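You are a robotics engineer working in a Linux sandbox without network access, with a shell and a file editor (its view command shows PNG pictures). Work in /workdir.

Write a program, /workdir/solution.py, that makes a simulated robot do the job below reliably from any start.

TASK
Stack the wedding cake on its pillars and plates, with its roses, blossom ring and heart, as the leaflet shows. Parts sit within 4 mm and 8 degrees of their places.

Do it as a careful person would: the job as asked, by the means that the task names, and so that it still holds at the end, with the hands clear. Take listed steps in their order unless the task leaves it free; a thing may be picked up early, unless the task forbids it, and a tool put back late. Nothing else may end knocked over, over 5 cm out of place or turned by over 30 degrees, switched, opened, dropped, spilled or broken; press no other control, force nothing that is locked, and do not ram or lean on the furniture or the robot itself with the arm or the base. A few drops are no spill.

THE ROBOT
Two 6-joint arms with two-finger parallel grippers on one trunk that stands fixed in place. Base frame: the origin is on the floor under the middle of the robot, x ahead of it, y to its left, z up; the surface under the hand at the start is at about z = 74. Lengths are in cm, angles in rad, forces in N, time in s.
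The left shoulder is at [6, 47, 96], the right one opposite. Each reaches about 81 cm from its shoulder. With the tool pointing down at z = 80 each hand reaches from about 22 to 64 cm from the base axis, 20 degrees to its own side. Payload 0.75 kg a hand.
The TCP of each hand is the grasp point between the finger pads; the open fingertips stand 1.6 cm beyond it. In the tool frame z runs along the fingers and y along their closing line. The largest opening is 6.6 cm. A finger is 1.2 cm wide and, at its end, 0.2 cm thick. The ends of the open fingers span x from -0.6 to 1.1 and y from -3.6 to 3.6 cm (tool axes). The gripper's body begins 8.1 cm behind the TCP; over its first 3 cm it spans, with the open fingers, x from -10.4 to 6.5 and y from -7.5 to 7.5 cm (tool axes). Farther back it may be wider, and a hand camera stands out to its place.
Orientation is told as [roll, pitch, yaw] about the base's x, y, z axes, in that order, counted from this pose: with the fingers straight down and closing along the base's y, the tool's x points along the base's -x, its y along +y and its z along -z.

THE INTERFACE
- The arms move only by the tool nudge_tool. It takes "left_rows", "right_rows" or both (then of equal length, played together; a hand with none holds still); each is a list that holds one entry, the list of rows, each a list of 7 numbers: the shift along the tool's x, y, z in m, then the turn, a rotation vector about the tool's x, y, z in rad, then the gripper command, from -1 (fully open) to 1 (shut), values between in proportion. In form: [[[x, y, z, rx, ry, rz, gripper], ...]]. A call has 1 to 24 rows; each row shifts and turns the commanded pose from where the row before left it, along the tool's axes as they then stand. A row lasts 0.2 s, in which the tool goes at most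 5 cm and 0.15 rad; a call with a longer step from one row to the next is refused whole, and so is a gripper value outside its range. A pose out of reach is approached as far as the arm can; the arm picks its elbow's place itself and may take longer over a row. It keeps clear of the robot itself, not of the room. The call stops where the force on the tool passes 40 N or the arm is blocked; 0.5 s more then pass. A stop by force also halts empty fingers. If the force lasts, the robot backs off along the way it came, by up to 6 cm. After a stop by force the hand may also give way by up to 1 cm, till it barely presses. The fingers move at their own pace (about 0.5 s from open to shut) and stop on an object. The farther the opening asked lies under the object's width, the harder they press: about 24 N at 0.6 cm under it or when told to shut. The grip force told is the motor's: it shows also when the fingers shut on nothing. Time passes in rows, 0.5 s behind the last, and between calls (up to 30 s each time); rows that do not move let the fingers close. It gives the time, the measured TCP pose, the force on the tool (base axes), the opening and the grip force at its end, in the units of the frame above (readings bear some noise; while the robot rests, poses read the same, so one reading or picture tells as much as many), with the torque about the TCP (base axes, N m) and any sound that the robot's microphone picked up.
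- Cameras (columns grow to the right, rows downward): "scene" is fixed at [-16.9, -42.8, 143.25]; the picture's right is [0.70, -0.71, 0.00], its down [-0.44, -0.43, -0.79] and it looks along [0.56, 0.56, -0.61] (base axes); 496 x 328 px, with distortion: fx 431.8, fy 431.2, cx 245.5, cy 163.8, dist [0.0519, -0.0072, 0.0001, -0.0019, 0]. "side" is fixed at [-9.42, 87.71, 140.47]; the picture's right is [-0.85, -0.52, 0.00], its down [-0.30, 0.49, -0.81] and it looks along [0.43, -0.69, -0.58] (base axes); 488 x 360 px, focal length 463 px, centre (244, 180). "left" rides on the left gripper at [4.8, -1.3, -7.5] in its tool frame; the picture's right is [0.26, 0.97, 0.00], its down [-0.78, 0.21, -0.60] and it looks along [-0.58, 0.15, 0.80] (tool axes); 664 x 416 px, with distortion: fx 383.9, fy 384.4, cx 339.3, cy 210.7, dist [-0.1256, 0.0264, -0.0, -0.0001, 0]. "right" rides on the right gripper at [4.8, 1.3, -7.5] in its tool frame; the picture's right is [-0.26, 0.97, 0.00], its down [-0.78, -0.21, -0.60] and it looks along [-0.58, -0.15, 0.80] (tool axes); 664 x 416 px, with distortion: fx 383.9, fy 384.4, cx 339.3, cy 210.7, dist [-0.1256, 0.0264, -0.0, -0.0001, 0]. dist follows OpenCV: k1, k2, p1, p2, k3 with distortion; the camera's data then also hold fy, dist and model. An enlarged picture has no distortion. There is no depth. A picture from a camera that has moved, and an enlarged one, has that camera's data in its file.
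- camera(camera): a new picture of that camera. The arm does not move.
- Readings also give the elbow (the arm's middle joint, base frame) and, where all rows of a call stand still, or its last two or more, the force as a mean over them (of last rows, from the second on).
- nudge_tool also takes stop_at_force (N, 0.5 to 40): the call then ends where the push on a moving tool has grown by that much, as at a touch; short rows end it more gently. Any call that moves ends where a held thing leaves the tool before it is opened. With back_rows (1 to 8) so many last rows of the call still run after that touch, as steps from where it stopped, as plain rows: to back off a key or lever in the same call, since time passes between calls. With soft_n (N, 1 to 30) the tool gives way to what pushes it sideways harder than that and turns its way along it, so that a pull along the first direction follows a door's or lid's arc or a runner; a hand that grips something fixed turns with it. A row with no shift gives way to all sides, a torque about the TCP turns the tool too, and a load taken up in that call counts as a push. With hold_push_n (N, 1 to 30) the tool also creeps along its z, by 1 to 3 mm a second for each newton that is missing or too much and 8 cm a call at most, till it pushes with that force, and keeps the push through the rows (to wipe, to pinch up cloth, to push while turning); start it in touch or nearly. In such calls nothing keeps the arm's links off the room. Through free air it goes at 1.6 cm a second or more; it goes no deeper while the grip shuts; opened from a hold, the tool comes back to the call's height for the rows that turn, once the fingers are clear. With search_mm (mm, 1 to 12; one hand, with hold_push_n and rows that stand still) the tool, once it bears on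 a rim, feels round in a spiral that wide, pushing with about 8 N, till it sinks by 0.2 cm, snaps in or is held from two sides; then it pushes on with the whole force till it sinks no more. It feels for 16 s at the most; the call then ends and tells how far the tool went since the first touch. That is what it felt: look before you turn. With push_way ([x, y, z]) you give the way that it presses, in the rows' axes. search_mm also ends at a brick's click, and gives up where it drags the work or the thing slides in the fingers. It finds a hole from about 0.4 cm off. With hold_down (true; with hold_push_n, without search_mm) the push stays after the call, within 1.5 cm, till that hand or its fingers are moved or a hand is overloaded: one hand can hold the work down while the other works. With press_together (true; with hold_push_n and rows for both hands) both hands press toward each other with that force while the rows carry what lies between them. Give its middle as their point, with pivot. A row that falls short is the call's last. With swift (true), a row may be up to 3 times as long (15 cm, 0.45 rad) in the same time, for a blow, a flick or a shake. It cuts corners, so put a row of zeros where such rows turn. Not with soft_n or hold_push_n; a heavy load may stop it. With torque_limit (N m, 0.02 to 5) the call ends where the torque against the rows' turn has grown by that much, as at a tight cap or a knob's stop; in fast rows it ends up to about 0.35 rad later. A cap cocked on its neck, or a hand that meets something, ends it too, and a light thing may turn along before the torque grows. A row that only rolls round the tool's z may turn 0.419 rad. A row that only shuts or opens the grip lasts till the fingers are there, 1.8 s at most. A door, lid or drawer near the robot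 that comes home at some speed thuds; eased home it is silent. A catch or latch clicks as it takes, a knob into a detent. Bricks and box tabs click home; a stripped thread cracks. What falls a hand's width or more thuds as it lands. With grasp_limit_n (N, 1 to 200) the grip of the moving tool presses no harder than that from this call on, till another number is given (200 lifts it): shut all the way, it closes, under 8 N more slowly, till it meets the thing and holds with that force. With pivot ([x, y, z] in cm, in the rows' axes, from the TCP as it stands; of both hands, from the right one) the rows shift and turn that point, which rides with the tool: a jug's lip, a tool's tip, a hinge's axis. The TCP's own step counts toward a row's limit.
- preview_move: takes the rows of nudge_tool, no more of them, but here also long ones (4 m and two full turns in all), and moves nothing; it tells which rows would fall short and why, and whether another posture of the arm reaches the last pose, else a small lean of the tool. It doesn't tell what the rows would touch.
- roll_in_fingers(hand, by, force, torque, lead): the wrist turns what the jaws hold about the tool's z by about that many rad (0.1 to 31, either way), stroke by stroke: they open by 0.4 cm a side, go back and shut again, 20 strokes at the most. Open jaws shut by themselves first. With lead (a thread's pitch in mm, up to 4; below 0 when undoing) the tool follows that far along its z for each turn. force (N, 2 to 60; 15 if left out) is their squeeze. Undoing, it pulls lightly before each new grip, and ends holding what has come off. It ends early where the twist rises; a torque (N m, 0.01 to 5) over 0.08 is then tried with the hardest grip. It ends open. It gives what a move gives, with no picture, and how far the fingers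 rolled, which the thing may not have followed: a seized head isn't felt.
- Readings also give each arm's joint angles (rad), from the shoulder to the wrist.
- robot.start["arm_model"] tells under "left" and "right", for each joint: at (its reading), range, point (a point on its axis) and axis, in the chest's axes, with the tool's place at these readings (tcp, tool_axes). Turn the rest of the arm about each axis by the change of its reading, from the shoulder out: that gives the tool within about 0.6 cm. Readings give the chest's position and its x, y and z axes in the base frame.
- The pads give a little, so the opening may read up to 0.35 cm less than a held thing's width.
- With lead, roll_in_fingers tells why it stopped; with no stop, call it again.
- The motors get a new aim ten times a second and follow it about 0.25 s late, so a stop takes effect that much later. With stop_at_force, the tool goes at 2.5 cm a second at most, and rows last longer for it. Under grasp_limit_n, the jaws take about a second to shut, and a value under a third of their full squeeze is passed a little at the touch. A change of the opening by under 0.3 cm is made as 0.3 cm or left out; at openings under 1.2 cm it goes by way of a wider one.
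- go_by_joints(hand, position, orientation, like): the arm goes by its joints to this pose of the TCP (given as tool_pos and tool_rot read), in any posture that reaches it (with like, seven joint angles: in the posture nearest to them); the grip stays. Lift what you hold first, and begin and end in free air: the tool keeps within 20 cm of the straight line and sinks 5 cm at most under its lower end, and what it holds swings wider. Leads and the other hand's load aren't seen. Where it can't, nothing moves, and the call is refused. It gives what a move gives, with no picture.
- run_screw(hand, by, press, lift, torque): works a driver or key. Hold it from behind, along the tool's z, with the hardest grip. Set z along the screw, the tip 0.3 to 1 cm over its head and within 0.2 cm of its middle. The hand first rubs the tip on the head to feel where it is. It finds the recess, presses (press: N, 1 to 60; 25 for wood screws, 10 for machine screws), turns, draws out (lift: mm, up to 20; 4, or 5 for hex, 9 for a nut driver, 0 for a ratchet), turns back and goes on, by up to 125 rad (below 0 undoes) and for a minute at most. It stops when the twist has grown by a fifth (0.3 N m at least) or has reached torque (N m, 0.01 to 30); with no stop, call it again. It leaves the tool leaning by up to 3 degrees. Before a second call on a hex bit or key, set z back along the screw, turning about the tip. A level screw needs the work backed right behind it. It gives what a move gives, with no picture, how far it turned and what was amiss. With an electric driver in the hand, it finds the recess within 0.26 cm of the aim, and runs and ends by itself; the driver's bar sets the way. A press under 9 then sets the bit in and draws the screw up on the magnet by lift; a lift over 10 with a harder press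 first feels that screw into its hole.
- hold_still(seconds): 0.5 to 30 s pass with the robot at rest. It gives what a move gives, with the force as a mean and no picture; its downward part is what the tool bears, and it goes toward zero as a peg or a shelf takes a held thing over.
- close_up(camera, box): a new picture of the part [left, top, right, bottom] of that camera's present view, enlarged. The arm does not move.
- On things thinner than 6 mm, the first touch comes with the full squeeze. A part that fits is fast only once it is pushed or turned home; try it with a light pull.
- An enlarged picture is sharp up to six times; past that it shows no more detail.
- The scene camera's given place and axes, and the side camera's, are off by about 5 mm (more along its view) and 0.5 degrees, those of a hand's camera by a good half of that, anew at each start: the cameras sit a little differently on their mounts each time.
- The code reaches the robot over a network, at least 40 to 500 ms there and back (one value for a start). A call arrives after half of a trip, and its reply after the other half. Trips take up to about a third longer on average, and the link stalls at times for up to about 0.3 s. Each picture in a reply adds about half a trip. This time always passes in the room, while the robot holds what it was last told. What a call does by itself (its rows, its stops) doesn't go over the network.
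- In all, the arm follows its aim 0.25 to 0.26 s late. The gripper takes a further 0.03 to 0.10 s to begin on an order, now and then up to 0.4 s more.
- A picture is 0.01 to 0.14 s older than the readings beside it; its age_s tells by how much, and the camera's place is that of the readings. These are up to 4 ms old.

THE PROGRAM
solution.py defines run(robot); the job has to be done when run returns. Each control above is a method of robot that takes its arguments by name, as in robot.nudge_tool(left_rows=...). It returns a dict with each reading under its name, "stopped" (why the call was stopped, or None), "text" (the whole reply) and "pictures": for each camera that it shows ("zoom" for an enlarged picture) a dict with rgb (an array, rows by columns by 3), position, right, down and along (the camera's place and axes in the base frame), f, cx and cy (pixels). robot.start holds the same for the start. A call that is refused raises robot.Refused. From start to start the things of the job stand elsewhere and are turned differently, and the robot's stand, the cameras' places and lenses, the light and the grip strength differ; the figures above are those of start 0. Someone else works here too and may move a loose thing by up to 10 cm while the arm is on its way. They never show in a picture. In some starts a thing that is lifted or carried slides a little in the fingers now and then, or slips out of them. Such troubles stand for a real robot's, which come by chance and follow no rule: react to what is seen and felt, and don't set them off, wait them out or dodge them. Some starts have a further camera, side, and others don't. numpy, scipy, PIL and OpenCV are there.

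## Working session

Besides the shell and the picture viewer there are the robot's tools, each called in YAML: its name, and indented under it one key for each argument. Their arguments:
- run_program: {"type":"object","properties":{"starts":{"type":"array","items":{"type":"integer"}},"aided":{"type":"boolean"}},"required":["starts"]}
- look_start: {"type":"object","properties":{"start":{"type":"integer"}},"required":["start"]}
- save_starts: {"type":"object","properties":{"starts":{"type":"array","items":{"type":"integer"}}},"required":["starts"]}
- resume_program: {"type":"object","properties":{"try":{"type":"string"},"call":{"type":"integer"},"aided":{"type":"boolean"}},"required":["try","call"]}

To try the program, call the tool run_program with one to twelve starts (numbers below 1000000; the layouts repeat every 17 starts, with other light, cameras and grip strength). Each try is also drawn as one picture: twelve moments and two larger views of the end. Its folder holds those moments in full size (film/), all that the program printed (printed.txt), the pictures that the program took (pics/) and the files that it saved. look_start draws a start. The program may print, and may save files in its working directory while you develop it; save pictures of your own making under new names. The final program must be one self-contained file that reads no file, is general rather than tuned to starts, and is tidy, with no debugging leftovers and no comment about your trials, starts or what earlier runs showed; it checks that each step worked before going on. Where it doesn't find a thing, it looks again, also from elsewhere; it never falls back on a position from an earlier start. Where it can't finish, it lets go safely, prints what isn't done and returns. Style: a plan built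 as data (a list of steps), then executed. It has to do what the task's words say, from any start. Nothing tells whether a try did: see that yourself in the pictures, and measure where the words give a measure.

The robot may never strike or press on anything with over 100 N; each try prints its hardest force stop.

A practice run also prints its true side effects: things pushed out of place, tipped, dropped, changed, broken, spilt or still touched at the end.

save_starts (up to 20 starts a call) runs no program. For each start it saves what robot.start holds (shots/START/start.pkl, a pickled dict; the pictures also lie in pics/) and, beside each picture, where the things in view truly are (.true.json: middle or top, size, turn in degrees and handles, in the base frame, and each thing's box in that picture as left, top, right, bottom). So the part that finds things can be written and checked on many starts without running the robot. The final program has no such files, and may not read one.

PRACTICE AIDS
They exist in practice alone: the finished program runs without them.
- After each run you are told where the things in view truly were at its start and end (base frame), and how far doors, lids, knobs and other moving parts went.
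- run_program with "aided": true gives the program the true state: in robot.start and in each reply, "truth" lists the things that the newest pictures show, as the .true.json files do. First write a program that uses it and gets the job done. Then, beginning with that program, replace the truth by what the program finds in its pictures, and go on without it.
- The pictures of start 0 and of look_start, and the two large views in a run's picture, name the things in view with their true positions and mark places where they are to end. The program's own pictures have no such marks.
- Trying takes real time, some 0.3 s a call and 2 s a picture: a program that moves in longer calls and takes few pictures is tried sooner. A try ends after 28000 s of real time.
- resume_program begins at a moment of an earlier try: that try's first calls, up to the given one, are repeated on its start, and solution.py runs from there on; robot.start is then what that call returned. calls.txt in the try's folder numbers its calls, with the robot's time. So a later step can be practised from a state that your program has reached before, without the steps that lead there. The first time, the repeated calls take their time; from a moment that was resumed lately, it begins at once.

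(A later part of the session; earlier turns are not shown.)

```bash
cd /workdir && cat src/e_room.py src/f_arm.py
```

```text
# ---------------------------------------------------------------- clearance, routes and viewpoints

def skin(solid, step):
    """Points all over a solid that is lofted between two four-cornered rings."""
    def shares(one, two):
        return np.linspace(0, 1, int(np.ceil(np.linalg.norm(two - one, axis=-1).max() / step)) + 1)

    low, high = solid.rings
    points = []
    for share in shares(low, high):
        a, b, c, d = low + share * (high - low)
        u, v = shares(a, b)[:, None, None], shares(a, d)[:, None]
        sheet = (1 - v) * (a + u * (b - a)) + v * (d + u * (c - d))
        points += [sheet.reshape(-1, 3)] if share in (0, 1) else [sheet[0], sheet[-1], sheet[1:-1, 0], sheet[1:-1, -1]]
    return np.vstack(points)


def gripper_skin():
    """Rows of: a point of the shut gripper, how it moves with the opening, and the room that it wants."""
    blade, knuckle, heel = SHAPES["finger+"].solids
    finger_points = np.vstack([skin(blade, 0.7), knuckle.rings[:, ::2].reshape(-1, 3), skin(heel, 1.7)])
    body = np.vstack([skin(solid, 2.3) for solid in SHAPES["hand"].solids])
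    points = np.vstack([finger_points, finger_points * [1, -1, 1], body])
    travel = np.r_[np.full(len(finger_points), 0.5), np.full(len(finger_points), -0.5), np.zeros(len(body))]
    return np.c_[points, travel, 0.5 * ramp(points[:, 2], 0, -9)]


GRIPPER_SKIN = gripper_skin()
FAR = 2.5
REST = np.array([-0.15, -0.2, 1.75, 0.0, 1.35, 0.0])
ALOFT = np.array([-0.1, 1.15, 0.0, 1.45])
DETOURS = np.array([  # up, toward the shoulder, back along the fingers
    (3, 0, 0), (7, 0, 0), (6, 5, 0), (13, 0, 0), (12, 8, 0), (20, 4, 0), (20, 14, 0), (3, 12, 0), (28, 10, 0),
    (1, 0, 5), (4, 0, 10)])


def arm_points(hand, tools):
    """The elbow and the wrist for these tool poses."""
    q = np.nan_to_num(joints_for(hand, tools))
    elbow = SHOULDER[hand] + about(2, -SIDE[hand] * q[..., 0]) @ about(1, q[..., 1]) @ UPPER_ARM
    return elbow, tools[..., :3, 3] - WRIST_TO_TCP * tools[..., :3, 2]


def gripper_bodies(tool, opening):
    return [(SHAPES["hand"], tool), *((finger.shape, tool @ finger.pose) for finger in fingers_of(None, opening))]


def arm_bodies(hand, tool, opening):
    elbow, wrist = arm_points(hand, tool)
    return [*gripper_bodies(tool, opening), (SHAPES["link"], pointing(elbow, wrist - elbow)),
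            (SHAPES["link"], pointing(SHOULDER[hand], elbow - SHOULDER[hand]))]


class Room:
    """The table, the robot's stand and some bodies, each given as a shape and its pose."""

    def __init__(self, bodies):
        self.bodies = []
        for shape, pose in [(SHAPES["stand"], frame()), *bodies]:
            corners = carry(pose, shape.corners)
            self.bodies.append((shape, inverse(pose), corners.min(0), corners.max(0)))

    def gaps(self, points, far=FAR):
        x, y, z = columns = np.ascontiguousarray(points.reshape(-1, 3).T, np.float32)
        gaps = np.minimum(z - TABLE, far)
        least, most = columns.min(1) - far, columns.max(1) + far
        for shape, back, low, high in self.bodies:
            if (low < most).all() and (high > least).all():
                low, high = np.float32(low - far), np.float32(high + far)
                near = np.flatnonzero((z < high[2]) & (z > low[2]) & (x > low[0]) & (x < high[0])
                                      & (y > low[1]) & (y < high[1]))
                if len(near):
                    gaps[near] = np.minimum(gaps[near], shape.distance(carry(back, columns[:, near].T), far))
        return gaps.reshape(points.shape[:-1])

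    def clearance(self, hand, tools, opening, load=None):
        """The room to spare around an arm, and what it holds, at each of these tool poses."""
        points = GRIPPER_SKIN[:, :3] + np.outer(GRIPPER_SKIN[:, 3], [0, opening, 0])
        spare = (self.gaps(carry(tools, points), FAR + 0.5) - GRIPPER_SKIN[:, 4]).min(-1)
        elbow, wrist = arm_points(hand, tools)
        forearm = wrist[..., None, :] + np.linspace(0, 1, 7)[:, None] * (elbow - wrist)[..., None, :]
        spare = np.minimum(spare, self.gaps(forearm, FAR + 4).min(-1) - 4)
        if load is not None:
            spare = np.minimum(spare, self.gaps(carry(tools @ load.pose, load.shape.skin)).min(-1))
        return spare

    def in_sight(self, eyes, points):
        """Whether each point can be seen from each eye."""
        towards = eyes[:, None] - points
        reach = np.minimum(0.35 * np.arange(1, 17) ** 1.45, np.linalg.norm(towards, axis=-1, keepdims=True) - 3)
        return self.gaps(points[:, None] + unit(towards)[..., None, :] * reach[..., None], 0.1).min(-1) > 0


def awkwardness(q, care=1.0):
    """Zero for an easy posture, growing toward the joints' limits and the arm's singular postures.

    In a stretched arm the joints' friction reads as a force that can stop a move.
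    """
    spare = np.minimum(q - JOINT_LOW, JOINT_HIGH - q).min(-1)
    spare = np.minimum.reduce([spare - 0.08 * care, q[..., 2] - 0.5 * care, q[..., 4] - 0.22 * care])
    return np.where(spare > 0, ramp(spare, 0.35, 0) ** 2 + 1.5 * ramp(q[..., 2], 0.9, 0.55) ** 2, np.inf)


def first_fit(costs, test, batch=24, most=720):
    """The index with the least cost after adding test(indices), which is slow and never below zero."""
    order = np.argsort(costs)[:min(most, np.isfinite(costs).sum())]
    best, least = None, np.inf
    for start in range(0, len(order), batch):
        some = order[start:start + batch]
        if costs[some[0]] >= least:
            break
        total = costs[some] + test(some)
        if total.min() < least:
            best, least = some[total.argmin()], total.min()
    return best


def gazes(arm, target, distances, elevations, rolls=(0.0, 0.7, -0.7, np.pi), aims=(0.3, 0.6), headings=24):
    """Tool poses from which the hand's camera looks at the target."""
    heading, distance, elevation, roll, aim = (grid.ravel() for grid in np.meshgrid(
        np.arange(headings) * 2 * np.pi / headings, distances, np.radians(elevations), rolls, aims))
    sight = tool_turn(heading, np.pi / 2 - elevation, roll)
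    turn = sight @ about(1, aim)
    tools = frame(target - sight[:, :, 2] * distance[:, None] - turn @ arm.calibration.mount()[:3, 3], turn)
    return tools[np.isfinite(awkwardness(arm.calibration.joints(tools)))]


def sight_lines(arm, tools, points):
    """For each tool pose and point, the direction toward it over the distance; zero where the camera misses it."""
    cameras = tools @ arm.calibration.mount()
    local = carry(inverse(cameras), points)
    u, v = (local[..., k] / local[..., 2].clip(1e-3) for k in (0, 1))
    column, row = (np.round((flat + 1) * 20).astype(int).clip(0, 40) for flat in (u, v))
    towards = points - cameras[:, None, :3, 3]
    return towards / (towards ** 2).sum(-1, keepdims=True) * arm.field_of_view()[row, column][..., None]


def insight(lines):
    """What sight lines tell about where their points are, as information matrices."""
    return (lines ** 2).sum(-1)[..., None, None] * np.eye(3) - lines[..., :, None] * lines[..., None, :]


def best_gaze(arm, room, screens, tools, points, known):
    """The tool pose with a clear way in the room that, past the screens, tells most about the points; and that."""
    def gain(lines):
        squares = (np.swapaxes(lines, 0, 1) @ axes) ** 2
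        grown = sizes[:, None] + squares.sum(-1, keepdims=True)
        return np.log((grown / sizes[:, None]).prod(-1) * (1 - (squares / grown).sum(-1))).mean(0)

    def test(some):
        open_lines = lines[some] * screens.in_sight(carry(tools[some], eye[None])[:, 0], points)[..., None]
        spare = room.clearance(arm.hand, tools[some], arm.opening)
        return np.where(spare > 1.8, gains[some] - gain(open_lines), np.inf)

    eye, q = arm.calibration.mount()[:3, 3], arm.calibration.joints(tools)
    (sizes, axes), lines = np.linalg.eigh(known), sight_lines(arm, tools, points)
    gains = gain(lines)
    costs = 0.01 * (abs(q - arm.q) * [3, 3, 2, 1, 1, 1]).max(1) + 0.1 * awkwardness(q) - gains
    for _ in range(8):
        best = first_fit(costs, test)
        if best is None:
            break
        if find_route(arm, room, REST, q[best], margins=[1.7]) is not None:
            shown = screens.in_sight(carry(tools[best], eye)[None], points)[0]
            return tools[best], insight(lines[best] * shown[:, None])
        costs[np.linalg.norm(tools - tools[best], axis=(1, 2)) < 6] = np.inf
    return None, 0.0


def leg(arm, start, end, straight):
    """Closely spaced joint readings from one posture to another, by the joints or along a line."""
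    one, two = arm.calibration.tool(start), arm.calibration.tool(end)
    twist = twist_between(one, two)
    count = int(max(np.linalg.norm(twist[:3]) / 1.5, abs(end - start).max() / 0.06)) + 1
    shares = np.arange(1, count + 1)[:, None] / count
    if not straight:
        return start + shares * (end - start)
    path = np.array([arm.calibration.joints(twisted(one, share * twist)) for share in shares[:-1]] + [end])
    smooth = abs(np.diff(np.vstack([start, path]), axis=0)).max() < 0.25
    return path if smooth and np.isfinite(awkwardness(path[:-1])).all() else None


def paced(path, speed):
    """Every so many readings of a path, starting and ending gently."""
    count = int(np.ceil(len(path) / speed)) + 2
    steps = np.minimum(np.arange(1, count + 1), np.arange(count, 0, -1)).clip(None, 2.5)
    marks = np.cumsum(steps) / steps.sum() * len(path) - 1
    return np.array([np.interp(marks, np.arange(len(path)), angles) for angles in path.T]).T


def find_route(arm, room, start, goal, margins=(1.7, 1.0, 0.5)):
    """A clear way between two postures, as a list of joint readings, or None. What is held stays level if it can."""
    def raised(tool):
        ways = np.array([UP, unit((SHOULDER[arm.hand] - tool[:3, 3]) * [1, 1, 0]), -tool[:3, 2]])
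        vias = [arm.calibration.joints(shifted(tool, shift)) for shift in DETOURS @ ways]
        return [[]] + [[via] for via in vias if np.isfinite(awkwardness(via))]

    def passage(one, two, straight):
        """A leg and the least room along it; near the ends, less is wanted."""
        key = (one.tobytes(), two.tobytes(), straight)
        if key not in tried:
            path, least = leg(arm, one, two, straight), -np.inf
            if path is not None:
                tools = np.array([arm.calibration.tool(q) for q in path])
                away = np.linalg.norm(tools[:, None, :3, 3] - ends[:, :3, 3], axis=-1)
                spare = room.clearance(arm.hand, tools, arm.opening, arm.held)
                least = spare[spare < (at_ends - 0.15 + 0.25 * (away - 1).clip(0)).min(1)].min(initial=np.inf)
            tried[key] = path, least
        return tried[key]

    ends = np.array([arm.calibration.tool(start), arm.calibration.tool(goal)])
    at_ends, tried = room.clearance(arm.hand, ends, arm.opening, arm.held), {}
    overhead = [np.r_[q[0], ALOFT, q[5]] for q in (start, goal)]
    ways = [[start, *first, *between, *last, goal] for first in raised(ends[0]) for last in raised(ends[1])
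            for between in ([], [REST], overhead)]
    ways.sort(key=lambda way: (abs(np.diff(way, axis=0)) * [3, 3, 2, 1, 1, 1]).max(1).sum() + 0.05 * len(way))
    for margin, straight, way in itertools.product(margins, (True, False) if arm.held else (False,), ways):
        if all(passage(one, two, straight)[1] >= margin for one, two in zip(way, way[1:])):
            return np.vstack([passage(one, two, straight)[0] for one, two in zip(way, way[1:])])
    return None


# ---------------------------------------------------------------- an arm

class Trouble(Exception):
    """A step did not go as planned."""


class Lost(Trouble):
    """A part is not where it was believed to be; it was last known at this place."""

    def __init__(self, part, place):
        super().__init__(f"a part ({part.kind}) is not where it should be")
        self.part, self.place = part, place


def white_balance(rgb):
    colours = cv2.blur(rgb, (5, 5)).reshape(-1, 3).astype(float)
    colours = colours[colours.max(1) < 245]
    white = colours[colours.min(1) >= np.percentile(colours.min(1), 92)].mean(0)
    return white.mean() / white


class Arm:
    """Moves an arm by its joint readings, making up for the play that friction leaves in the joints."""

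    def __init__(self, robot, hand):
        self.robot, self.hand = robot, hand
        self.lens = robot.start["pictures"][hand]
        self.calibration = Calibration(hand, inverse(read_pose(robot.start, hand)) @ camera_pose(self.lens))
        self.other = self.balance = None
        self.grip, self.held, self.shunned = -1.0, None, []
        self.read(robot.start)
        self.command, self.bias, self.slack = self.q, np.zeros(6), Slack()

    def read(self, reply):
        self.q = joints_for(self.hand, read_pose(reply, self.hand))
        self.opening = reply[self.hand + "_gripper_width"]

    def tool(self):
        return self.posture().tool()

    def joints(self, tool):
        """The joint readings for a tool pose near the present one."""
        return self.calibration.joints(twisted(tool, -self.slack.twist))

    def posture(self):
        return Posture(self.calibration, self.q, self.opening, self.slack)

    def field_of_view(self):
        """Which directions the camera sees past the fingers, on a grid of slopes from -1 to 1."""
        u, v = np.meshgrid(*[np.linspace(-1, 1, 41)] * 2)
        mount = self.calibration.mount()
        points = carry(mount, 20 * np.c_[u.ravel(), v.ravel(), np.ones(u.size)])
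        free = (abs(u) < 0.88) & (abs(v) < 0.55)
        for finger in fingers_of(self.hand, self.opening):
            back = inverse(finger.pose)
            free &= ~finger.shape.hides(carry(back, mount[:3, 3]), carry(back, points), 0.3).reshape(u.shape)
        return free

    def play(self, q):
        """How far each joint's command leads it while it turns backward, and while it turns forward."""
        load = abs(self.calibration.loads(q).sum(1))
        return np.radians([[-0.1, -0.15 - 0.16 * load[1], -0.25, 0, -0.15, 0], [0.1, 0.55, 0.3, 0, 0.1, 0]])

    def rows_between(self, one, two):
        move = inverse(one) @ two
        turn = Rotation.from_matrix(move[:3, :3]).as_rotvec()
        count = int(max(np.linalg.norm(move[:3, 3]) / 4.8, np.linalg.norm(turn) / 0.145)) + 1
        return [[*(Rotation.from_rotvec(-turn * k / count).apply(move[:3, 3]) / count / 100), *(turn / count), self.grip]
                for k in range(count)]

    def send(self, rows, **options):
        rows = np.array(rows, float).tolist()
        for start in range(0, len(rows), 24):
            reply = self.robot.nudge_tool(**{self.hand + "_rows": [rows[start:start + 24]]}, **options)
            self.read(reply)
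            self.other.read(reply)
            short = next((text for name, text in reply.items() if "out of reach" in name), None)
            if reply["stopped"]:
                self.command = self.q
                self.read(self.robot.hold_still(seconds=1.0))
            elif short:
                self.command = self.q + self.bias
            if self.held and self.opening < 0.25:
                self.command = self.q if start + 24 < len(rows) else self.command
                part, self.held = self.held, None
                raise Lost(part, carry(self.tool(), PAD))
            if reply["stopped"] or short:
                raise Trouble(f"the {self.hand} arm did not get there ({reply['stopped'] or short})")

    def follow(self, path, learn=0.0):
        """Passes through these joint readings, a row each, and learns this share of what it misses at the end."""
        if not np.isfinite(path).all():
            raise Trouble(f"the {self.hand} arm does not reach")
        rows, previous, pose = [], self.q, chain(self.hand, self.command)[0]
        lag = self.command - self.bias - self.q
        for q in path:
            lag = lag + 0.85 * (abs(q - previous) > 0.0006) * (np.where(q < previous, *self.play(q)) - lag)
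            previous, before, pose = q, pose, chain(self.hand, q + lag + self.bias)[0]
            rows += self.rows_between(before, pose)
        self.command = previous + lag + self.bias
        self.send(rows + [[0] * 6 + [self.grip]] * 2)
        self.bias = (self.bias + learn * (previous - self.q).clip(-0.02, 0.02)).clip(-0.05, 0.05)

    def loosen(self, distance):
        """Allows for the calibration's error changing over a short move."""
        self.slack = Slack(0.05 + 0.02 * distance, 0.002 + 0.0005 * distance, self.slack.twist)

    def glide(self, tool, step=0.7, learn=0.0):
        """Goes a short way along a line."""
        start, twist = self.tool(), twist_between(self.tool(), tool)
        distance = np.linalg.norm(twist[:3]) + 5 * np.linalg.norm(twist[3:])
        self.loosen(distance)
        shares = np.linspace(0, 1, int(distance / step) + 2)[1:]
        self.follow([self.joints(twisted(start, share * twist)) for share in shares], learn)

    def settle(self, tool, point, way, tolerance=0.06):
        """Comes to a pose along the way, and again till friction leaves this point of the tool near enough."""
        if apart(self.tool(), tool) > 1.3:
            self.glide(shifted(tool, -0.8 * way), step=0.5)
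        self.loosen(0.5)
        for attempt in range(6):
            path = [self.joints(shifted(tool, -back * way)) for back in (0.6, 0.85, 0.6, 0.35, 0.15, 0)]
            self.follow(path, learn=1.5 / (2 + attempt))
            miss = carry(self.tool(), point) - carry(tool, point)
            if np.linalg.norm(miss - 0.7 * (miss @ way) * way) < tolerance + 0.015 * attempt:
                break

    def set_opening(self, opening, force=200):
        self.grip = float(np.clip(1 - 2 * opening / WIDE_OPEN, -1, 1))
        self.send([[0] * 6 + [self.grip]] * 2, grasp_limit_n=force)

    def frame_around(self, centre, radius):
        """The box of the camera's picture that holds this ball."""
        height, width = self.lens["rgb"].shape[:2]
        local = carry(inverse(self.tool() @ self.calibration.mount()), centre)
        flat = local[:2] / max(local[2], 1.0)
        bend = 1 + self.lens["dist"][0] * (flat @ flat) + self.lens["dist"][1] * (flat @ flat) ** 2
        share = np.clip(2 * radius * self.lens["f"] / max(local[2], 1.0) / height, 0.2, 1)
        half = share * np.array([width, height]) / 2
        middle = np.clip(flat * bend * self.lens["f"] + [self.lens["cx"], self.lens["cy"]], half, [width, height] - half)
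        return np.round(np.r_[middle - half, middle + half]).astype(int).tolist()
```

```bash
cd /workdir && cat src/h_bench.py
```

```text
# ---------------------------------------------------------------- the robot and what it knows

LOW_THINGS = blocks((18, 90, -70, 90, TABLE, TABLE + 9.5))
QUARTERS = {  # where each is sought, from the bottom tier
    "left tray": [(-26, 2), (26, 56)], "right tray": [(-26, -56), (26, -2)], "leaflet": [(7, -46), (40, 46)]}


def bounds(points):
    return points.min(0), points.max(0)


def box_around(points):
    """The corners of the room over the table in which parts near these points are sought."""
    low, high = bounds(points)
    return np.array([max(low[0] - 3, 18.5), low[1] - 3, TABLE + 0.2]), np.array([*high[:2] + 3, TABLE + 7.2])


class Bench:
    """Both arms, the things that have been found, and the ways to look at them."""

    def __init__(self, robot):
        self.robot = robot
        self.arms = {hand: Arm(robot, hand) for hand in HANDS}
        for hand, arm in self.arms.items():
            arm.other = self.arms[OTHER[hand]]
        self.searched = []
        self.forget_all()

    def forget_all(self):
        for hand, arm in self.arms.items():
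            arm.calibration = Calibration(hand, arm.calibration.given_mount)
        self.things, self.cake, self.edge, self.doubt = [], None, None, (0.12, 0.003)
        self.unknown = [(LOW_THINGS, frame())]

    @property
    def centre(self):
        """The middle between the trays, or the bottom tier's as long as they have not been found."""
        trays = [thing.place for thing in self.things if thing.kind in TRAYS]
        return np.mean(trays, 0) if len(trays) == 2 else self.cake.place

    def stacked(self):
        return [self.cake] + [thing for thing in self.things if thing.seat]

    def room(self, arm, without=(), alone=False, seen=False):
        """What this arm has to keep clear of; alone leaves out the other arm, seen what has not been looked at."""
        other = arm.other
        bodies = [(thing.shape, thing.pose) for thing in self.things if not thing.holder and thing not in without]
        if not alone:
            bodies += arm_bodies(other.hand, other.tool(), other.opening)
            bodies += [(other.held.shape, other.tool() @ other.held.pose)] if other.held else []
        return Room(bodies if seen else bodies + self.unknown)

    def travel(self, arm, goal):
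        """Goes to these joint readings; the other arm makes way if it has to and is free."""
        other, room = arm.other, self.room(arm)
        gaps = [space.clearance(arm.hand, arm.calibration.tool(goal)[None], arm.opening, arm.held)[0]
                for space in (room, self.room(arm, alone=True))]
        path = find_route(arm, room, arm.q, goal) if gaps[0] > min(gaps[1] - 0.01, 0.8 if other.held else 1.5) else None
        if path is None and not other.held and abs(other.q - REST).max() > 0.1:
            self.travel(other, REST)
            path = find_route(arm, self.room(arm), arm.q, goal)
        if path is None:
            raise Trouble(f"the {arm.hand} arm has no clear way")
        arm.slack = Slack(*self.doubt)
        arm.follow(paced(path, 1.3 if arm.held else 2.2), learn=0.4)

    def open_to(self, arm, opening):
        """Sets an empty hand's opening, where there is room for that."""
        if abs(arm.opening - opening) > 0.3:
            if opening > arm.opening and self.room(arm).clearance(arm.hand, arm.tool()[None], opening)[0] < 0.8:
                self.travel(arm, REST)
            arm.set_opening(opening)

    def edge_away(self, arm, ways, length):
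        """Shifts the tool as far as it reaches, up to this length, along that one of the ways which has most room."""
        tool = arm.tool()
        paths = frame(tool[:3, 3] + unit(ways)[:, None] * np.arange(0.5, length, 0.5)[:, None], tool[:3, :3])
        spare = self.room(arm, seen=True).clearance(arm.hand, paths, arm.opening, arm.held)
        reached = np.isfinite(awkwardness(arm.calibration.joints(paths), care=0.3)).cumprod(1)
        best = (reached * (spare + 1)).sum(1).argmax()
        if reached[best].any():
            arm.glide(paths[best, reached[best].sum() - 1])

    def back_out(self, arm):
        """Lifts a held part that may stand in something, and frees a hand that has no clear way to its rest."""
        tool, room = arm.tool(), self.room(arm, alone=True, seen=True)
        if arm.held and room.gaps(carry(tool @ arm.held.pose, arm.held.shape.skin)).min() < 1.0:
            self.edge_away(arm, UP[None], 4)
        if find_route(arm, self.room(arm, alone=True), arm.q, REST) is None:
            back, outward = -tool[:3, 2], unit((tool[:3, 3] - SHOULDER[arm.hand]) * [1, 1, 0])
            self.edge_away(arm, np.array([UP, back, UP + back, UP + outward, UP - outward, 2 * UP - [1, 0, 0]]), 8.5)

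    def rest(self):
        """Takes both arms out of the way, the one that is nearer its own side first."""
        for arm in sorted(self.arms.values(), key=lambda arm: abs(arm.tool()[1, 3] - SHOULDER[arm.hand][1])):
            self.travel(arm, REST)
            if not arm.held:
                self.open_to(arm, WIDE_OPEN)

    def look(self, arm, centre=None, radius=None):
        """A picture from this hand, enlarged around the centre if one is given."""
        whole = [0, 0, *arm.lens["rgb"].shape[1::-1]]
        reply = self.robot.close_up(camera=arm.hand, box=whole if centre is None else arm.frame_around(centre, radius))
        picture = reply["pictures"]["zoom"]
        balance = white_balance(picture["rgb"]) if arm.balance is None else arm.balance
        return View(arm.hand, picture, {hand: each.posture() for hand, each in self.arms.items()}, balance)

    def look_from(self, arm, tool):
        self.travel(arm, arm.calibration.joints(tool))
        return self.look(arm)

    def find_cake(self):
        """Finds roughly where the bottom tier is, and returns the view that shows it."""
        for hand, x, y in (("left", 27, 12), ("right", 27, -2), ("left", 23, 26), ("left", 34, 8), ("right", 25, -20)):
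            view = self.look_from(self.arms[hand], frame([x, y, 105], tool_turn(0, 0.05)))
            found = spot_cake(view)
            if found:
                self.cake = Thing("bottom", found[0]).expect(spread([3, 3, 0.01], [0.001, 0.001, 0.1]))
                self.things.append(self.cake)
                behind = shifted(standing(self.cake.place), [11, 0, 0])
                self.unknown += [(SHAPES["leaflet"], shifted(behind, [0, y, 0])) for y in (-18, 10)]
                return view
        raise Trouble("the bottom tier was not found")

    def confirm_cake(self, view):
        """Takes an earlier picture of the bottom tier again, to see that it still stands there."""
        arm = self.arms[view.hand]
        self.travel(arm, view.postures[view.hand].q)
        view.refresh()
        then, now = spot_cake(view), spot_cake(self.look(arm))
        if not (then and now) or np.linalg.norm((then[0] - now[0])[:3, 3]) > 0.6:
            raise Trouble("the bottom tier has been moved")

    def calibrate(self, arm, count=5):
        """Looks at the bottom tier from the postures that tell most about this arm's errors."""
        room, top = self.room(arm, alone=True), self.cake.place + 6.5 * UP
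        tools = thinned(gazes(arm, top, (22, 27, 32), (42, 58, 75), aims=(0.35, 0.5)), 400)
        marks = sight_lines(arm, tools, carry(self.cake.pose, CAKE_MARKS)).any(-1).sum(1)
        usable = (marks > 6) & (room.clearance(arm.hand, tools, arm.opening) > 2.2)
        tools, marks = tools[usable], marks[usable]
        postures = arm.calibration.joints(tools)
        slopes = np.array([np.c_[sum(arm.calibration.sensitivity(q)), np.eye(6)[:, [0, 1, 5]]] for q in postures])
        infos = np.swapaxes(slopes, 1, 2) @ Slack().info @ slopes
        known, sightings = np.diag(np.r_[Calibration.SPREAD, 3, 3, 0.1] ** -2.0), []
        merits = 0.3 * marks - awkwardness(postures)
        for _ in range(min(2 * count, len(tools))):
            best = (merits + np.linalg.slogdet(known + infos)[1] - 0.25 * abs(postures - arm.q).max(1)).argmax()
            merits[best] = -np.inf
            view = self.look_from(arm, tools[best])
            found = spot_cake(view)
            if found and np.linalg.norm(found[0][:3, 3] - self.cake.place) < 9:
                arm.balance = view.balance if arm.balance is None else arm.balance
                known, sightings = known + infos[best], sightings + [(view, *found[1:])]
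            if len(sightings) == count:
                break
        if len(sightings) < 3:
            raise Trouble(f"the {arm.hand} hand's camera does not find the bottom tier")
        views = [view for view, *_ in sightings]
        calibrate_on_marks(sightings, self.cake)
        fit(views, [self.cake], loose=[] if self.cake.seen else [self.cake], calibrate=True, slide=0.9,
            reach=(0.4, 0.3, 0.2))
        return views

    def scan(self, arm, points, count, earlier=(), distances=(24, 30), elevations=(55, 75)):
        """Pictures that, with the earlier ones, show these points from several sides."""
        aims = points[np.linspace(0, len(points) - 1, min(len(points), 9)).astype(int)]
        tools = np.vstack([gazes(arm, aim, distances, elevations, headings=10, aims=(0.3, 0.5)) for aim in aims])
        tools = thinned(tools, 900)
        room, screens = self.room(arm, alone=True), self.room(arm, alone=True, seen=True)
        known, views = np.tile(np.eye(3) / 60 ** 2, (len(points), 1, 1)), []
        for view in earlier:
            shown = view.inside(*view.project(points)) & ~view.hidden(points, self.things)
            known += insight(unit(points - view.eye) / 30 * shown[:, None])
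        for _ in range(count if len(tools) else 0):
            tool, learnt = best_gaze(arm, room, screens, tools, points, known)
            if tool is not None:
                views.append(self.look_from(arm, tool))
                known, tools = known + learnt, tools[np.linalg.norm(tools - tool, axis=(1, 2)) > 3]
        return views

    def ground(self, hand):
        """Points over the part of the table where this arm's parts may be."""
        x, y = (grid.ravel() for grid in np.meshgrid(np.arange(-17, 21, 3.3), np.arange(0, 50, 3.3)))
        points = self.centre + np.c_[x, SIDE[hand] * y, np.full(len(x), 2.0)]
        beside = np.linalg.norm((points - self.cake.place)[:, :2], axis=1) > 12
        return points[beside & (points[:, 0] > 19.5) & ((x < 14) | (y > 16))]

    def table_box(self):
        return box_around(self.centre + [[-40, -53, 0], [21, 55, 0]])

    def find_furniture(self, views, kinds):
        """Finds the trays or the leaflet, each on its side of the cake."""
        for kind in kinds:
            low, high = self.cake.place + np.c_[QUARTERS[kind], [0.2, 1.2]]
            found = proposals(Volume(views, low, high, 0.4, [self.cake]), kind, floor_under([]), 3)
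            thing = Thing(kind, frame())
            if found:
                fit_from([pose for _, pose in found], views, thing, self.things, spread([1, 1, 0.01], [0.001, 0.001, 0.06]),
                         reach=(0.8, 0.5, 0.3))
            if thing.score < 0.15:
                raise Trouble(f"the {kind} was not found")
            self.things.append(thing.expect(thing.info))

    def missing(self):
        kinds = list(PARTS)
        for thing in self.things:
            if thing.kind in kinds:
                kinds.remove(thing.kind)
        return kinds

    def nearest_arm(self, place):
        return min(self.arms.values(), key=lambda arm: np.linalg.norm(place - SHOULDER[arm.hand]))

    def gather(self, views, box, grounds):
        """Finds the missing parts in the views, and adds closer views and ones from elsewhere as long as it has to."""
        for least in (0.78, 0.7, 0.55):
            found, doubtful = find_parts(views, self.things, self.missing(), box, least)
            self.things += found
            if not self.missing() or least < 0.6:
                return
            for thing in doubtful:
                points = thing.middle + ring_at(circle(1.2, 4), 1.2)
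                views += self.scan(self.nearest_arm(thing.place), points, 3, distances=(17, 21))
            for hand, points in grounds.items() if len(doubtful) < len(self.missing()) or least < 0.75 else ():
                views += self.scan(self.arms[hand], points, 3, views, distances=(20, 26))

    def landmarks(self):
        """The things with edges that are plain enough to set the views right by."""
        return [thing for thing in self.things if thing.kind not in ("leaflet", "pink", "red", "heart") and not thing.holder]

    def map_table(self):
        """Calibrates the arms and finds everything on the table."""
        first, views = self.find_cake(), []
        for hand, arm in self.arms.items():
            views += self.calibrate(arm)
            views += self.scan(arm, self.ground(hand), 8)
        self.confirm_cake(first)
        self.find_furniture(views, (*TRAYS, "leaflet"))
        fit(views, self.landmarks(), self.things, self.landmarks(), reach=(0.8, 0.5, 0.3, 0.2, 0.12), calibrate=True)
        self.unknown = self.unknown[:1]
        self.gather(views, self.table_box(), {hand: self.ground(hand) for hand in HANDS})
        for thing in self.landmarks():
            if thing.kind in PARTS:
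                resting(thing, floor_under(self.things))
        fit(views, self.landmarks(), self.things, self.landmarks(), reach=(0.25, 0.15, 0.1), calibrate=True)
        self.unknown, self.edge, self.doubt = [], table_edge(views, self.things), (0.25, 0.007)

    def survey(self):
        """Maps the table, from the beginning again if that goes wrong."""
        for _ in range(2):
            try:
                return self.map_table()
            except Trouble:
                self.rest()
                self.forget_all()
        self.map_table()

    def beware(self, radius=9):
        """Allows for things that are not known: low ones all over the table, and ones on the stack or this near it."""
        top = max(thing.place[2] + HEIGHT[thing.kind] for thing in self.stacked()) + 5
        column = Shape([lathe([(radius, TABLE), (radius, top)], "dark", self.cake.place[:2], step=100)])
        self.unknown = [(LOW_THINGS, frame()), (column, frame())]

    def stack_shows(self):
        """Whether the last fit found the stack where it is believed to be."""
        scores, seen = np.array([(thing.score, thing.seen) for thing in self.stacked() if thing.kind in PLAIN_EDGES]).T
        return scores @ seen > 0.42 * seen.sum()

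    def find_stack(self, arm):
        """Finds the bottom tier where it has been moved to, with what is stacked on it."""
        x, y, _ = self.cake.place
        for each in self.arms.values():
            self.back_out(each)
        self.rest()
        self.beware(19)
        views = self.scan(arm, self.cake.place + ring_at(circle(13, 8), 2.0), 6, distances=(30, 38, 46))
        volume = Volume(views, [x - 24, y - 24, TABLE + 0.2], [x + 24, y + 24, TABLE + 7], 0.4, [])
        found = max(candidates(volume, views, [], "bottom", 2), key=lambda thing: thing.score, default=None)
        if found is None:
            raise Trouble("the bottom tier was not found")
        fit(views, [found], loose=[found.expect(spread([1, 1, 0.01], [0.001, 0.001, 0.1]), standing(
            [*found.place[:2], TABLE], yaw_of(found.pose)))], reach=(0.5, 0.3, 0.2, 0.12))
        turn = wrapped(yaw_of(found.pose) - yaw_of(self.cake.pose), np.pi / 2)
        move = standing([*found.place[:2], TABLE], yaw_of(self.cake.pose) + turn) @ inverse(self.cake.pose)
        for thing in self.stacked():
            thing.pose = move @ thing.pose
        self.unknown = []

    def recheck(self, views):
        """Sets the views right by the things that they show, and forgets the loose parts that are not there."""
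        fit(views, self.landmarks(), self.things, reach=(0.6, 0.35, 0.2, 0.12))
        for part in [thing for thing in self.things if thing.kind in PARTS and not thing.seat]:
            some = views_of(part, views, self.things, 6)
            if sum(view.inside(*view.project(part.middle), 40) for view in some) > 2:
                fit(some, [part], self.things, [resting(part, floor_under(self.things))], steady=True)
                if not shows(some, part, self.things):
                    self.things.remove(part)

    def search(self, arm, spots, count):
        """Looks for the missing parts around these spots of the table, with so many pictures to begin with."""
        points = np.c_[spots, floor_under(self.things)(spots) + 1.5][spots[:, 0] > 19.5]
        self.beware()
        views = self.scan(arm, points, count) if len(points) else []
        if views:
            self.recheck(views)
            self.gather(views, box_around(points), {arm.hand: points})
        self.unknown = []

    def look_around(self, place):
        spots = place[:2] + np.vstack([circle(radius, count) for radius, count in ((3, 5), (7, 10), (11, 14))])
        self.search(self.nearest_arm(place), spots, 7)

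    def look_afar(self):
        """Looks behind the trays and beyond their ends, as far as the arms reach."""
        leaflet = next(thing for thing in self.things if thing.kind == "leaflet")
        x, y = np.mgrid[-17:40:3.3, -2:62:3.3].reshape(2, -1)
        for hand, arm in self.arms.items():
            points = self.centre + np.c_[x, SIDE[hand] * y, np.full(len(x), 2.0)]
            local, (low, high) = carry(inverse(leaflet.pose), points), bounds(leaflet.shape.corners)
            behind = (local[:, 0] > low[0]) & (local[:, 1] > low[1]) & (local[:, 1] < high[1])
            near = np.linalg.norm(points - SHOULDER[hand], axis=1) < 78
            if self.missing():
                self.search(arm, points[near & ~behind & ((x > 11) | (y > 48)), :2], 10)

    def look_everywhere(self):
        """Finds the trays and all the loose parts anew, and the cake if it has been moved."""
        self.beware()
        grounds = {hand: self.ground(hand) for hand in HANDS}
        views = [view for hand, arm in self.arms.items() for view in self.scan(arm, grounds[hand], 9)]
        self.things = self.stacked() + [thing for thing in self.things if thing.kind == "leaflet"]
        fit(views, self.landmarks(), self.things, reach=(0.5, 0.3, 0.2, 0.12))
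        if not self.stack_shows():
            self.find_stack(self.nearest_arm(self.cake.place))
            self.beware()
        self.find_furniture(views, TRAYS)
        fit(views, self.landmarks(), self.things, self.things[-2:], reach=(0.5, 0.3, 0.2, 0.12))
        self.gather(views, self.table_box(), grounds)
        self.unknown = []
```

```bash
cd /workdir && cat src/j_job.py src/k_run.py
```

```text
# ---------------------------------------------------------------- the job

GRIP_FORCE = {"pink": 8, "red": 8, "ring": 10, "heart": 15, "long": 15, "short": 15, **dict.fromkeys(LARGE, 200)}
SETBACKS = 14
AIMS = (0.0, 0.0, 0.13, -0.13)  # along the watching hand's line of sight, where the cameras are least sure


def nearest_turn(seat, pose, order):
    """The seat, turned about its axis toward the pose in steps that look the same (any turn, for a round part)."""
    yaw = yaw_of(inverse(seat) @ pose)
    return seat @ standing((0, 0, 0), yaw if order == AROUND else yaw - wrapped(yaw, 2 * np.pi / order))


class Job(Bench):
    """Carries out the steps of the plan."""

    def support(self, step):
        return next(thing for thing in self.stacked() if thing.kind == step.support)

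    def seat(self, step, spot, near=None):
        """A part's pose when it is in place, turned like a pose near it; a plate's lies over the pillars as they stand."""
        support = self.support(step)
        seat = standing(carry(support.pose, [*step.spots[spot], step.height]), yaw_of(support.pose))
        tops = [carry(thing.pose, HEIGHT[thing.kind] * UP) for thing in self.things
                if thing.seat and thing.kind in ("long", "short") and thing.seat[0].support == step.support]
        if step.kind in ("large", "small") and len(tops) == 4:
            seat[:2, 3] = np.mean(tops, 0)[:2]
        if step.kind == "heart":
            seat = standing(seat[:3, 3], np.pi / 2 + wrapped(yaw_of(self.cake.pose), np.pi / 2))
        return seat if near is None else nearest_turn(seat, near, step.order)

    def measure(self, views, parts=(), slide=0.0):
        """Fits these parts and what is stacked to the views; the bottom tier is the anchor."""
        loose = [thing for thing in self.stacked()[1:] if thing.kind in PLAIN_EDGES and thing not in parts]
        for thing in loose:
            thing.expect(spread([0.07, 0.07, 0.03], [0.008, 0.008, 0.02]), self.seat(*thing.seat, thing.pose))
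        fit(views, [self.cake, *loose, *parts], self.things, [*loose, *parts], slide=slide)

    def watch(self, handling, step):
        """The other hand's picture of the seat."""
        watcher, seat = handling.arm.other, self.seat(step, handling.spot)
        return self.look(watcher, carry(seat, step.depth * UP), 3.0 + SHAPES[step.kind].radius)

    def observe(self, handling, step, earlier=()):
        """Measures the held part over its seat with both cameras. Returns the views and the part's seat."""
        arm, part = handling.arm, handling.part
        arm.other.loosen(0.0)
        views = [*earlier, self.watch(handling, step), self.look(arm)]
        usual, before = part.score, part.pose
        self.measure(views, [part.expect(spread(0.1, 0.04))], slide=0.0 if earlier else 0.3)
        if part.score < 0.75 * usual:
            fitted, part.pose, views = (part.pose, part.score), before, views[-2:]
            self.regain(views, part)
            if part.score < 0.85 * usual or part.seen < 9:
                part.pose, part.score = fitted
        return views, self.seat(step, handling.spot, arm.tool() @ part.pose)

    def regain(self, views, part):
        """Finds how a part lies in the fingers, where it may have slid or swung."""
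        loosely, start = spread([0.3, 0.12, 0.3], [0.04, 0.12, 0.05]), part.pose
        self.measure(views, [part.expect(loosely)], slide=0.8)
        swings = [frame(PAD, about(1, angle)) @ frame(-PAD) @ start for angle in (0.2, -0.2, 0.45, -0.45)]
        fit_from([part.pose, *swings], views, part, self.things, loosely, slide=0.8)
        if part.kind in LARGE:
            turn_to_fit(views, part, self.things, 7)
        self.measure(views, [part.expect(loosely)], slide=0.3)

    def vantages(self, arm, step, seat):
        """Two tool poses from which the other hand sees the held part over its seat; the better one comes last."""
        watcher, hover = arm.other, shifted(seat, (step.depth + 0.5) * UP) @ inverse(arm.held.pose)
        entry = carry(seat, (step.depth + 0.25) * UP)
        points = entry + ring_at(PEGS[step.support] @ seat[:2, :2].T if step.kind in ("large", "small") else circle(0.3, 3), 0.0)
        bodies = [(thing.shape, thing.pose) for thing in self.things if not thing.holder]
        bodies += [*arm_bodies(arm.hand, hover, arm.opening), (arm.held.shape, shifted(seat, (step.depth + HOVER) * UP))]
        screens = Room(bodies)
        room = Room(bodies + [body for shift in ([0, 0, 2.5], [0, 0, -step.depth - 0.5], -STAND_OFF * hover[:3, 2])
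                              for body in arm_bodies(arm.hand, shifted(hover, shift), arm.opening + 1.6)])
        distances = np.array([14, 18, 24]) + (3 if step.kind in LARGE else 0)
        tools = gazes(watcher, entry - (step.depth > 2) * UP, distances, (6, 15, 27, 42), aims=(0.25, 0.5))
        tools = tools[sight_lines(watcher, tools, entry[None] + (HOVER + 1.0) * UP).any((1, 2))]
        known = np.eye(3) / 80 ** 2 + 0.3 * insight(sight_lines(arm, hover[None], points))[0]
        main, learnt = best_gaze(watcher, room, screens, tools, points, known)
        if main is None:
            raise Trouble(f"the {watcher.hand} hand has nowhere to watch from")
        if step.kind == "top":
            points = points + (HOVER - 0.4) * UP
            tools = gazes(watcher, points[0], (13, 16, 20), (-33, -25), aims=(0.25, 0.5))
        else:
            sights = unit(carry(np.r_[[main], tools], watcher.calibration.mount()[None, :3, 3])[:, 0] - entry)
            tools = tools[sights[1:] @ sights[0] < 0.9]
        second, _ = best_gaze(watcher, room, screens, tools, points, known + learnt)
        return [main] if second is None else [second, main]

    def hover_pose(self, handling, step):
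        """The easiest of the tool poses that hold the part, as it lies in the fingers, over its seat."""
        arm, order = handling.arm, step.order
        seat = self.seat(step, handling.spot, arm.tool() @ arm.held.pose)
        tools = seat @ standing((0, 0, 0), np.arange(order) * 2 * np.pi / order) @ inverse(arm.held.pose)
        room = self.room(arm, alone=True, without=[arm.held])
        costs = working_costs(arm, room, tools, arm.opening + 0.9, step.depth + HOVER, np.zeros(order))
        if not np.isfinite(costs).any():
            nearly = shifted(tools, 0.35 * UP)
            costs = working_costs(arm, room, nearly, arm.opening + 0.6, step.depth + HOVER - 0.35, np.zeros(order), care=0.6)
        if not np.isfinite(costs).any():
            raise Trouble(f"the {arm.hand} arm cannot bring the part to its place")
        hovers = shifted(tools, (step.depth + HOVER) * UP)
        efforts = abs(np.nan_to_num(arm.calibration.joints(hovers)) - arm.q).max(1)
        return hovers[(costs + 0.1 * efforts + 0.6 * efforts.clip(0, 0.3)).argmin()]

    def pick(self, handling):
        """Looks at the part from close by, takes it and lifts it."""
        arm, part = handling.arm, handling.part
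        back = frame([0, 0, -STAND_OFF])
        self.open_to(arm, min(handling.width + 1.6, WIDE_OPEN))
        self.travel(arm, arm.calibration.joints(part.pose @ handling.grasp @ back))
        believed, view = part.place, self.look(arm)
        arm.slack.info = Slack().info
        fit([view], [part], self.things, [part.expect(spread([0.5, 0.5, 0.05], [0.01, 0.01, 0.06]))], slide=0.8)
        if not shows([view], part, self.things) and all(np.linalg.norm(believed - place) > 0.7 for place in self.searched):
            raise Lost(part, believed)
        if handling.gap < 1.6:
            arm.set_opening(handling.width + handling.gap)
        tool = part.pose @ handling.grasp
        spare = self.room(arm, without=[part], alone=True).clearance(arm.hand, tool[None], arm.opening)[0]
        tool = shifted(tool, np.clip(-spare, 0, 0.9 if part.kind == "heart" else 0.3) * UP)
        arm.settle(tool @ frame([0, 0, -2.0]), PAD, tool[:3, 2], tolerance=0.12)
        arm.glide(tool, step=0.4)
        arm.set_opening(0, GRIP_FORCE[part.kind])
        if abs(arm.opening - handling.width) > 0.55 or arm.opening < 0.25:
            arm.set_opening(handling.width + handling.gap)
            arm.glide(tool @ back)
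            raise Lost(part, believed)
        part.origin, part.pose = part.pose, inverse(arm.tool()) @ part.pose
        part.pose[1, 3] = inverse(handling.grasp)[1, 3]
        part.holder, arm.held = arm.hand, part
        arm.glide(shifted(arm.tool(), 3.0 * UP), step=0.5)

    def bring(self, handling, step):
        """Carries the held part over its seat and finds how it lies in the fingers. Returns the views of it."""
        arm, watcher, views, sought = handling.arm, handling.arm.other, [], False
        for _ in range(5):
            hover = self.hover_pose(handling, step)
            handling.aim = shifted(hover, -(step.depth + HOVER) * UP)
            if views and apart(arm.tool(), hover) < 3.0:
                return views
            self.travel(arm, arm.calibration.joints(hover))
            views = []
            for tool in self.vantages(arm, step, self.seat(step, handling.spot, hover @ arm.held.pose)):
                if apart(watcher.tool(), tool) > 1.5:
                    self.travel(watcher, watcher.calibration.joints(tool))
                views.append(self.watch(handling, step))
            views.append(self.look(arm))
            self.regain(views, handling.part)
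            if not (sought or self.stack_shows()):
                self.find_stack(watcher)
                views, sought = [], True
        raise Trouble(f"a part for {step.name} does not keep still in the fingers")

    def line_up(self, handling, step, views, aim):
        """Holds the part upright just over its seat, as both cameras see it. Tells whether that came about."""
        arm, part = handling.arm, handling.part
        seat = self.seat(step, handling.spot, arm.tool() @ part.pose)
        offset = aim * unit((seat[:3, 3] - views[-2].eye) * [1, 1, 0]) + (step.depth + 0.55) * UP
        for attempt in range(5):
            arm.settle(shifted(seat, offset) @ inverse(part.pose), part.place, -UP)
            views, seat = self.observe(handling, step, views[:1])
            miss = twist_between(shifted(seat, offset), arm.tool() @ part.pose)
            if np.linalg.norm(miss[:2]) < 0.1 + 0.02 * attempt and np.linalg.norm(miss[3:]) < 0.04 + 0.008 * attempt:
                return True
        return False

    def lower(self, handling, step):
        """Lowers the part straight into its seat, and lifts it again if it meets a rim. Tells whether it went in."""
        arm, part = handling.arm, handling.part
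        seat = self.seat(step, handling.spot)
        for height in [step.depth - 0.8] * (step.depth > 1.5) + [0.05, -0.15]:
            arm.glide(shifted(arm.tool(), (seat[2, 3] + height - carry(arm.tool(), part.place)[2]) * UP), step=0.25)
            _, seat = self.observe(handling, step)
            miss = twist_between(seat, arm.tool() @ part.pose)
            if miss[2] > step.depth - 0.3 or np.linalg.norm(miss[:2]) > 0.6 or np.linalg.norm(miss[3:]) > 0.17:
                arm.glide(shifted(arm.tool(), (step.depth + HOVER - miss[2]) * UP), step=0.4)
                return False
            if miss[2] < 0.3:
                break
        return True

    def let_go(self, arm):
        """Opens the fingers as far as there is room for, and draws them back."""
        part, tool = arm.held, arm.tool()
        roomy = self.room(arm).clearance(arm.hand, tool[None], arm.opening + 1.8)[0] > 0.3
        part.pose, part.holder, arm.held = tool @ part.pose, None, None
        arm.set_opening(arm.opening + (1.8 if roomy else 1.0))
        arm.glide(tool @ frame([0, 0, -STAND_OFF]), step=0.5)

    def sits(self, step, spot, part):
        miss = twist_between(part.pose, self.seat(step, spot, part.pose))
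        return np.linalg.norm(miss[:3]) < 0.36 and np.linalg.norm(miss[3:]) < 0.125

    def check(self, step, spot, part, views):
        """Marks a part as stacked if the views show it in its seat."""
        guesses = [self.seat(step, spot, part.pose), part.pose]
        self.measure(views, [part.expect(spread(0.15, 0.05))], slide=0.3)
        fit_from(guesses, views, part, self.things, spread(0.1, 0.05))
        if not (shows(views, part, self.things) and self.sits(step, spot, part)):
            raise Lost(part, part.place)
        part.seat = step, spot

    def place(self, handling, step):
        """Brings the held part into its seat and lets go. Returns both hands' views of it."""
        for aim in AIMS:
            if self.line_up(handling, step, self.bring(handling, step), aim) and self.lower(handling, step):
                self.let_go(handling.arm)
                handling.arm.other.loosen(0.0)
                return [self.watch(handling, step), self.look(handling.arm)]
        raise Trouble(f"a part of {step.name} would not go into its seat")

    def free_spots(self, step):
        return [spot for spot in range(len(step.spots)) if all(thing.seat != (step, spot) for thing in self.things)]

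    def free_seats(self, step):
        return {spot: self.seat(step, spot) for spot in self.free_spots(step)}

    def choose(self, step):
        """How the next part of a step is taken, and by which rule it is set in; one that lies on the cake goes first."""
        parts = [thing for thing in self.things if thing.kind == step.kind and not thing.seat]
        on_cake = [part for part in parts if part.middle[2] > TABLE + ICING["bottom"]]
        if not parts:
            raise Trouble(f"a part for {step.name} was not found")
        ways = [(step, self.free_seats(step)), (step, {})]
        if step.kind == "heart" and not on_cake:  # once it stands in its socket, it can be turned
            ways.insert(1, (replace(step, any_turn=True), self.free_seats(step)))
        for care, (way, seats) in itertools.product((1.0, 0.5), ways):
            handling = choose_handling(self, way, on_cake or parts, seats, care)
            if handling:
                return handling, way
        raise Trouble(f"no hand can take a part for {step.name}")

    def advance(self, step):
        """Brings one more part of this step to its place, or nearer to it. A tool pose that fails is shunned."""
        handling, way = self.choose(step)
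        try:
            self.open_to(handling.arm.other, WIDE_OPEN)
            self.pick(handling)
            if handling.spot is not None:
                return self.check(step, handling.spot, handling.part, self.place(handling, way))
        except Trouble:
            handling.arm.shunned.append(handling.aim)
            raise
        self.set_down(handling.arm)

    def set_down(self, arm):
        """Lays the held part on a free spot, or back where it was; it then has to be found again."""
        part = arm.held
        step = next(step for step in PLAN if step.kind == part.kind and self.free_spots(step))
        onward = onward_test(self, replace(step, any_turn=step.kind == "heart"), self.free_seats(step).values())
        tool = parking(self, arm, onward)
        if tool is None:
            tool = shifted(part.origin, 0.2 * UP) @ inverse(part.pose)
        self.travel(arm, arm.calibration.joints(shifted(tool, 4 * UP)))
        arm.settle(shifted(tool, 1.5 * UP), PAD, -UP, tolerance=0.2)
        arm.glide(tool, step=0.3)
        self.let_go(arm)
        raise Lost(part, part.place)

    def look_on_cake(self, step):
        """Looks for a missing part of this step in the free seats, and then beside them."""
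        support, height = self.support(step), step.height if step.kind in LARGE else ICING[step.support]
        spots = carry(support.pose, ring_at(np.vstack([MIDDLE, circle(support.shape.radius / 2, 6)]), height))
        self.beware()
        views = [view for arm in self.arms.values()
                 for view in self.scan(arm, spots + 1.5 * UP, 3, distances=(18, 24), elevations=(25, 45, 65))]
        self.unknown = []
        self.measure(views, slide=0.5)
        spins = standing((0, 0, 0), np.arange(8 if step.kind == "heart" else 1) * np.pi / 8)
        part, guesses = Thing(step.kind, frame()), []
        for spot, seat in self.free_seats(step).items():
            fit_from(seat @ spins, views, part, self.things, spread(0.1, 0.05))
            if step.kind in LARGE:
                turn_to_fit(views, part, self.things, 7)
                self.measure(views, [part.expect(spread(0.15, 0.05))], slide=0.3)
            if shows(views, part, self.things) and self.sits(step, spot, part):
                part.seat = step, spot
                return self.things.append(part)
            guesses.append(part.pose)
        fits = []
        for guess in guesses + edge_proposals(views[::3], self.things, step.kind, spots, 12):
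            part = Thing(step.kind, guess).expect(spread(0.3, 0.15))
            fit(views, [part], self.things, [part], steady=True)
            if step.kind in LARGE:
                turn_to_fit(views, part, self.things, 7)
            if shows(views, part, self.things):
                fits.append(part)
        if fits:
            self.things.append(max(fits, key=lambda part: part.score))

    def recover(self, step, trouble):
        """Frees the hands, and looks for what is not where it was believed to be."""
        for arm in self.arms.values():
            self.back_out(arm)
        for arm in self.arms.values():
            if arm.held:
                self.set_down(arm)
        self.rest()
        if isinstance(trouble, Lost):
            self.things.remove(trouble.part)
            self.searched.append(trouble.place)
            if np.linalg.norm((trouble.place - self.cake.place)[:2]) < 11:
                self.look_on_cake(step)
            if self.missing():
                self.look_around(trouble.place)
        if self.missing() or not isinstance(trouble, Lost):
            self.look_everywhere()
            if step.kind in self.missing():
                self.look_on_cake(step)
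            self.look_afar()

    def execute(self, plan):
        """Does the steps in their order, each till all its parts are seen to be in place."""
        goes, trouble = 0, Trouble("not all parts were found") if self.missing() else None
        for step in plan:
            while self.free_spots(step):
                goes += 1
                if goes > len(self.stacked()) + SETBACKS:
                    raise trouble or Trouble(f"a part of {step.name} does not sit as it should")
                try:
                    if trouble:
                        self.recover(step, trouble)
                        trouble = None
                    if self.free_spots(step):
                        self.advance(step)
                except (Trouble, self.robot.Refused, ValueError) as error:
                    trouble = error

    def withdraw(self):
        """Puts down what a hand still holds, and takes the hands away."""
        for arm in self.arms.values():
            with suppress(Trouble):
                self.back_out(arm)
                if arm.held:
                    self.set_down(arm)
        with suppress(Trouble):
            self.rest()


def run(robot):
    job = Job(robot)
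    try:
        job.survey()
        job.execute(PLAN)
    except (Trouble, robot.Refused, ValueError) as trouble:
        print(f"Stopped, as {trouble}. Not done:", ", ".join(step.name for step in PLAN if job.free_spots(step)))
    job.withdraw()
```

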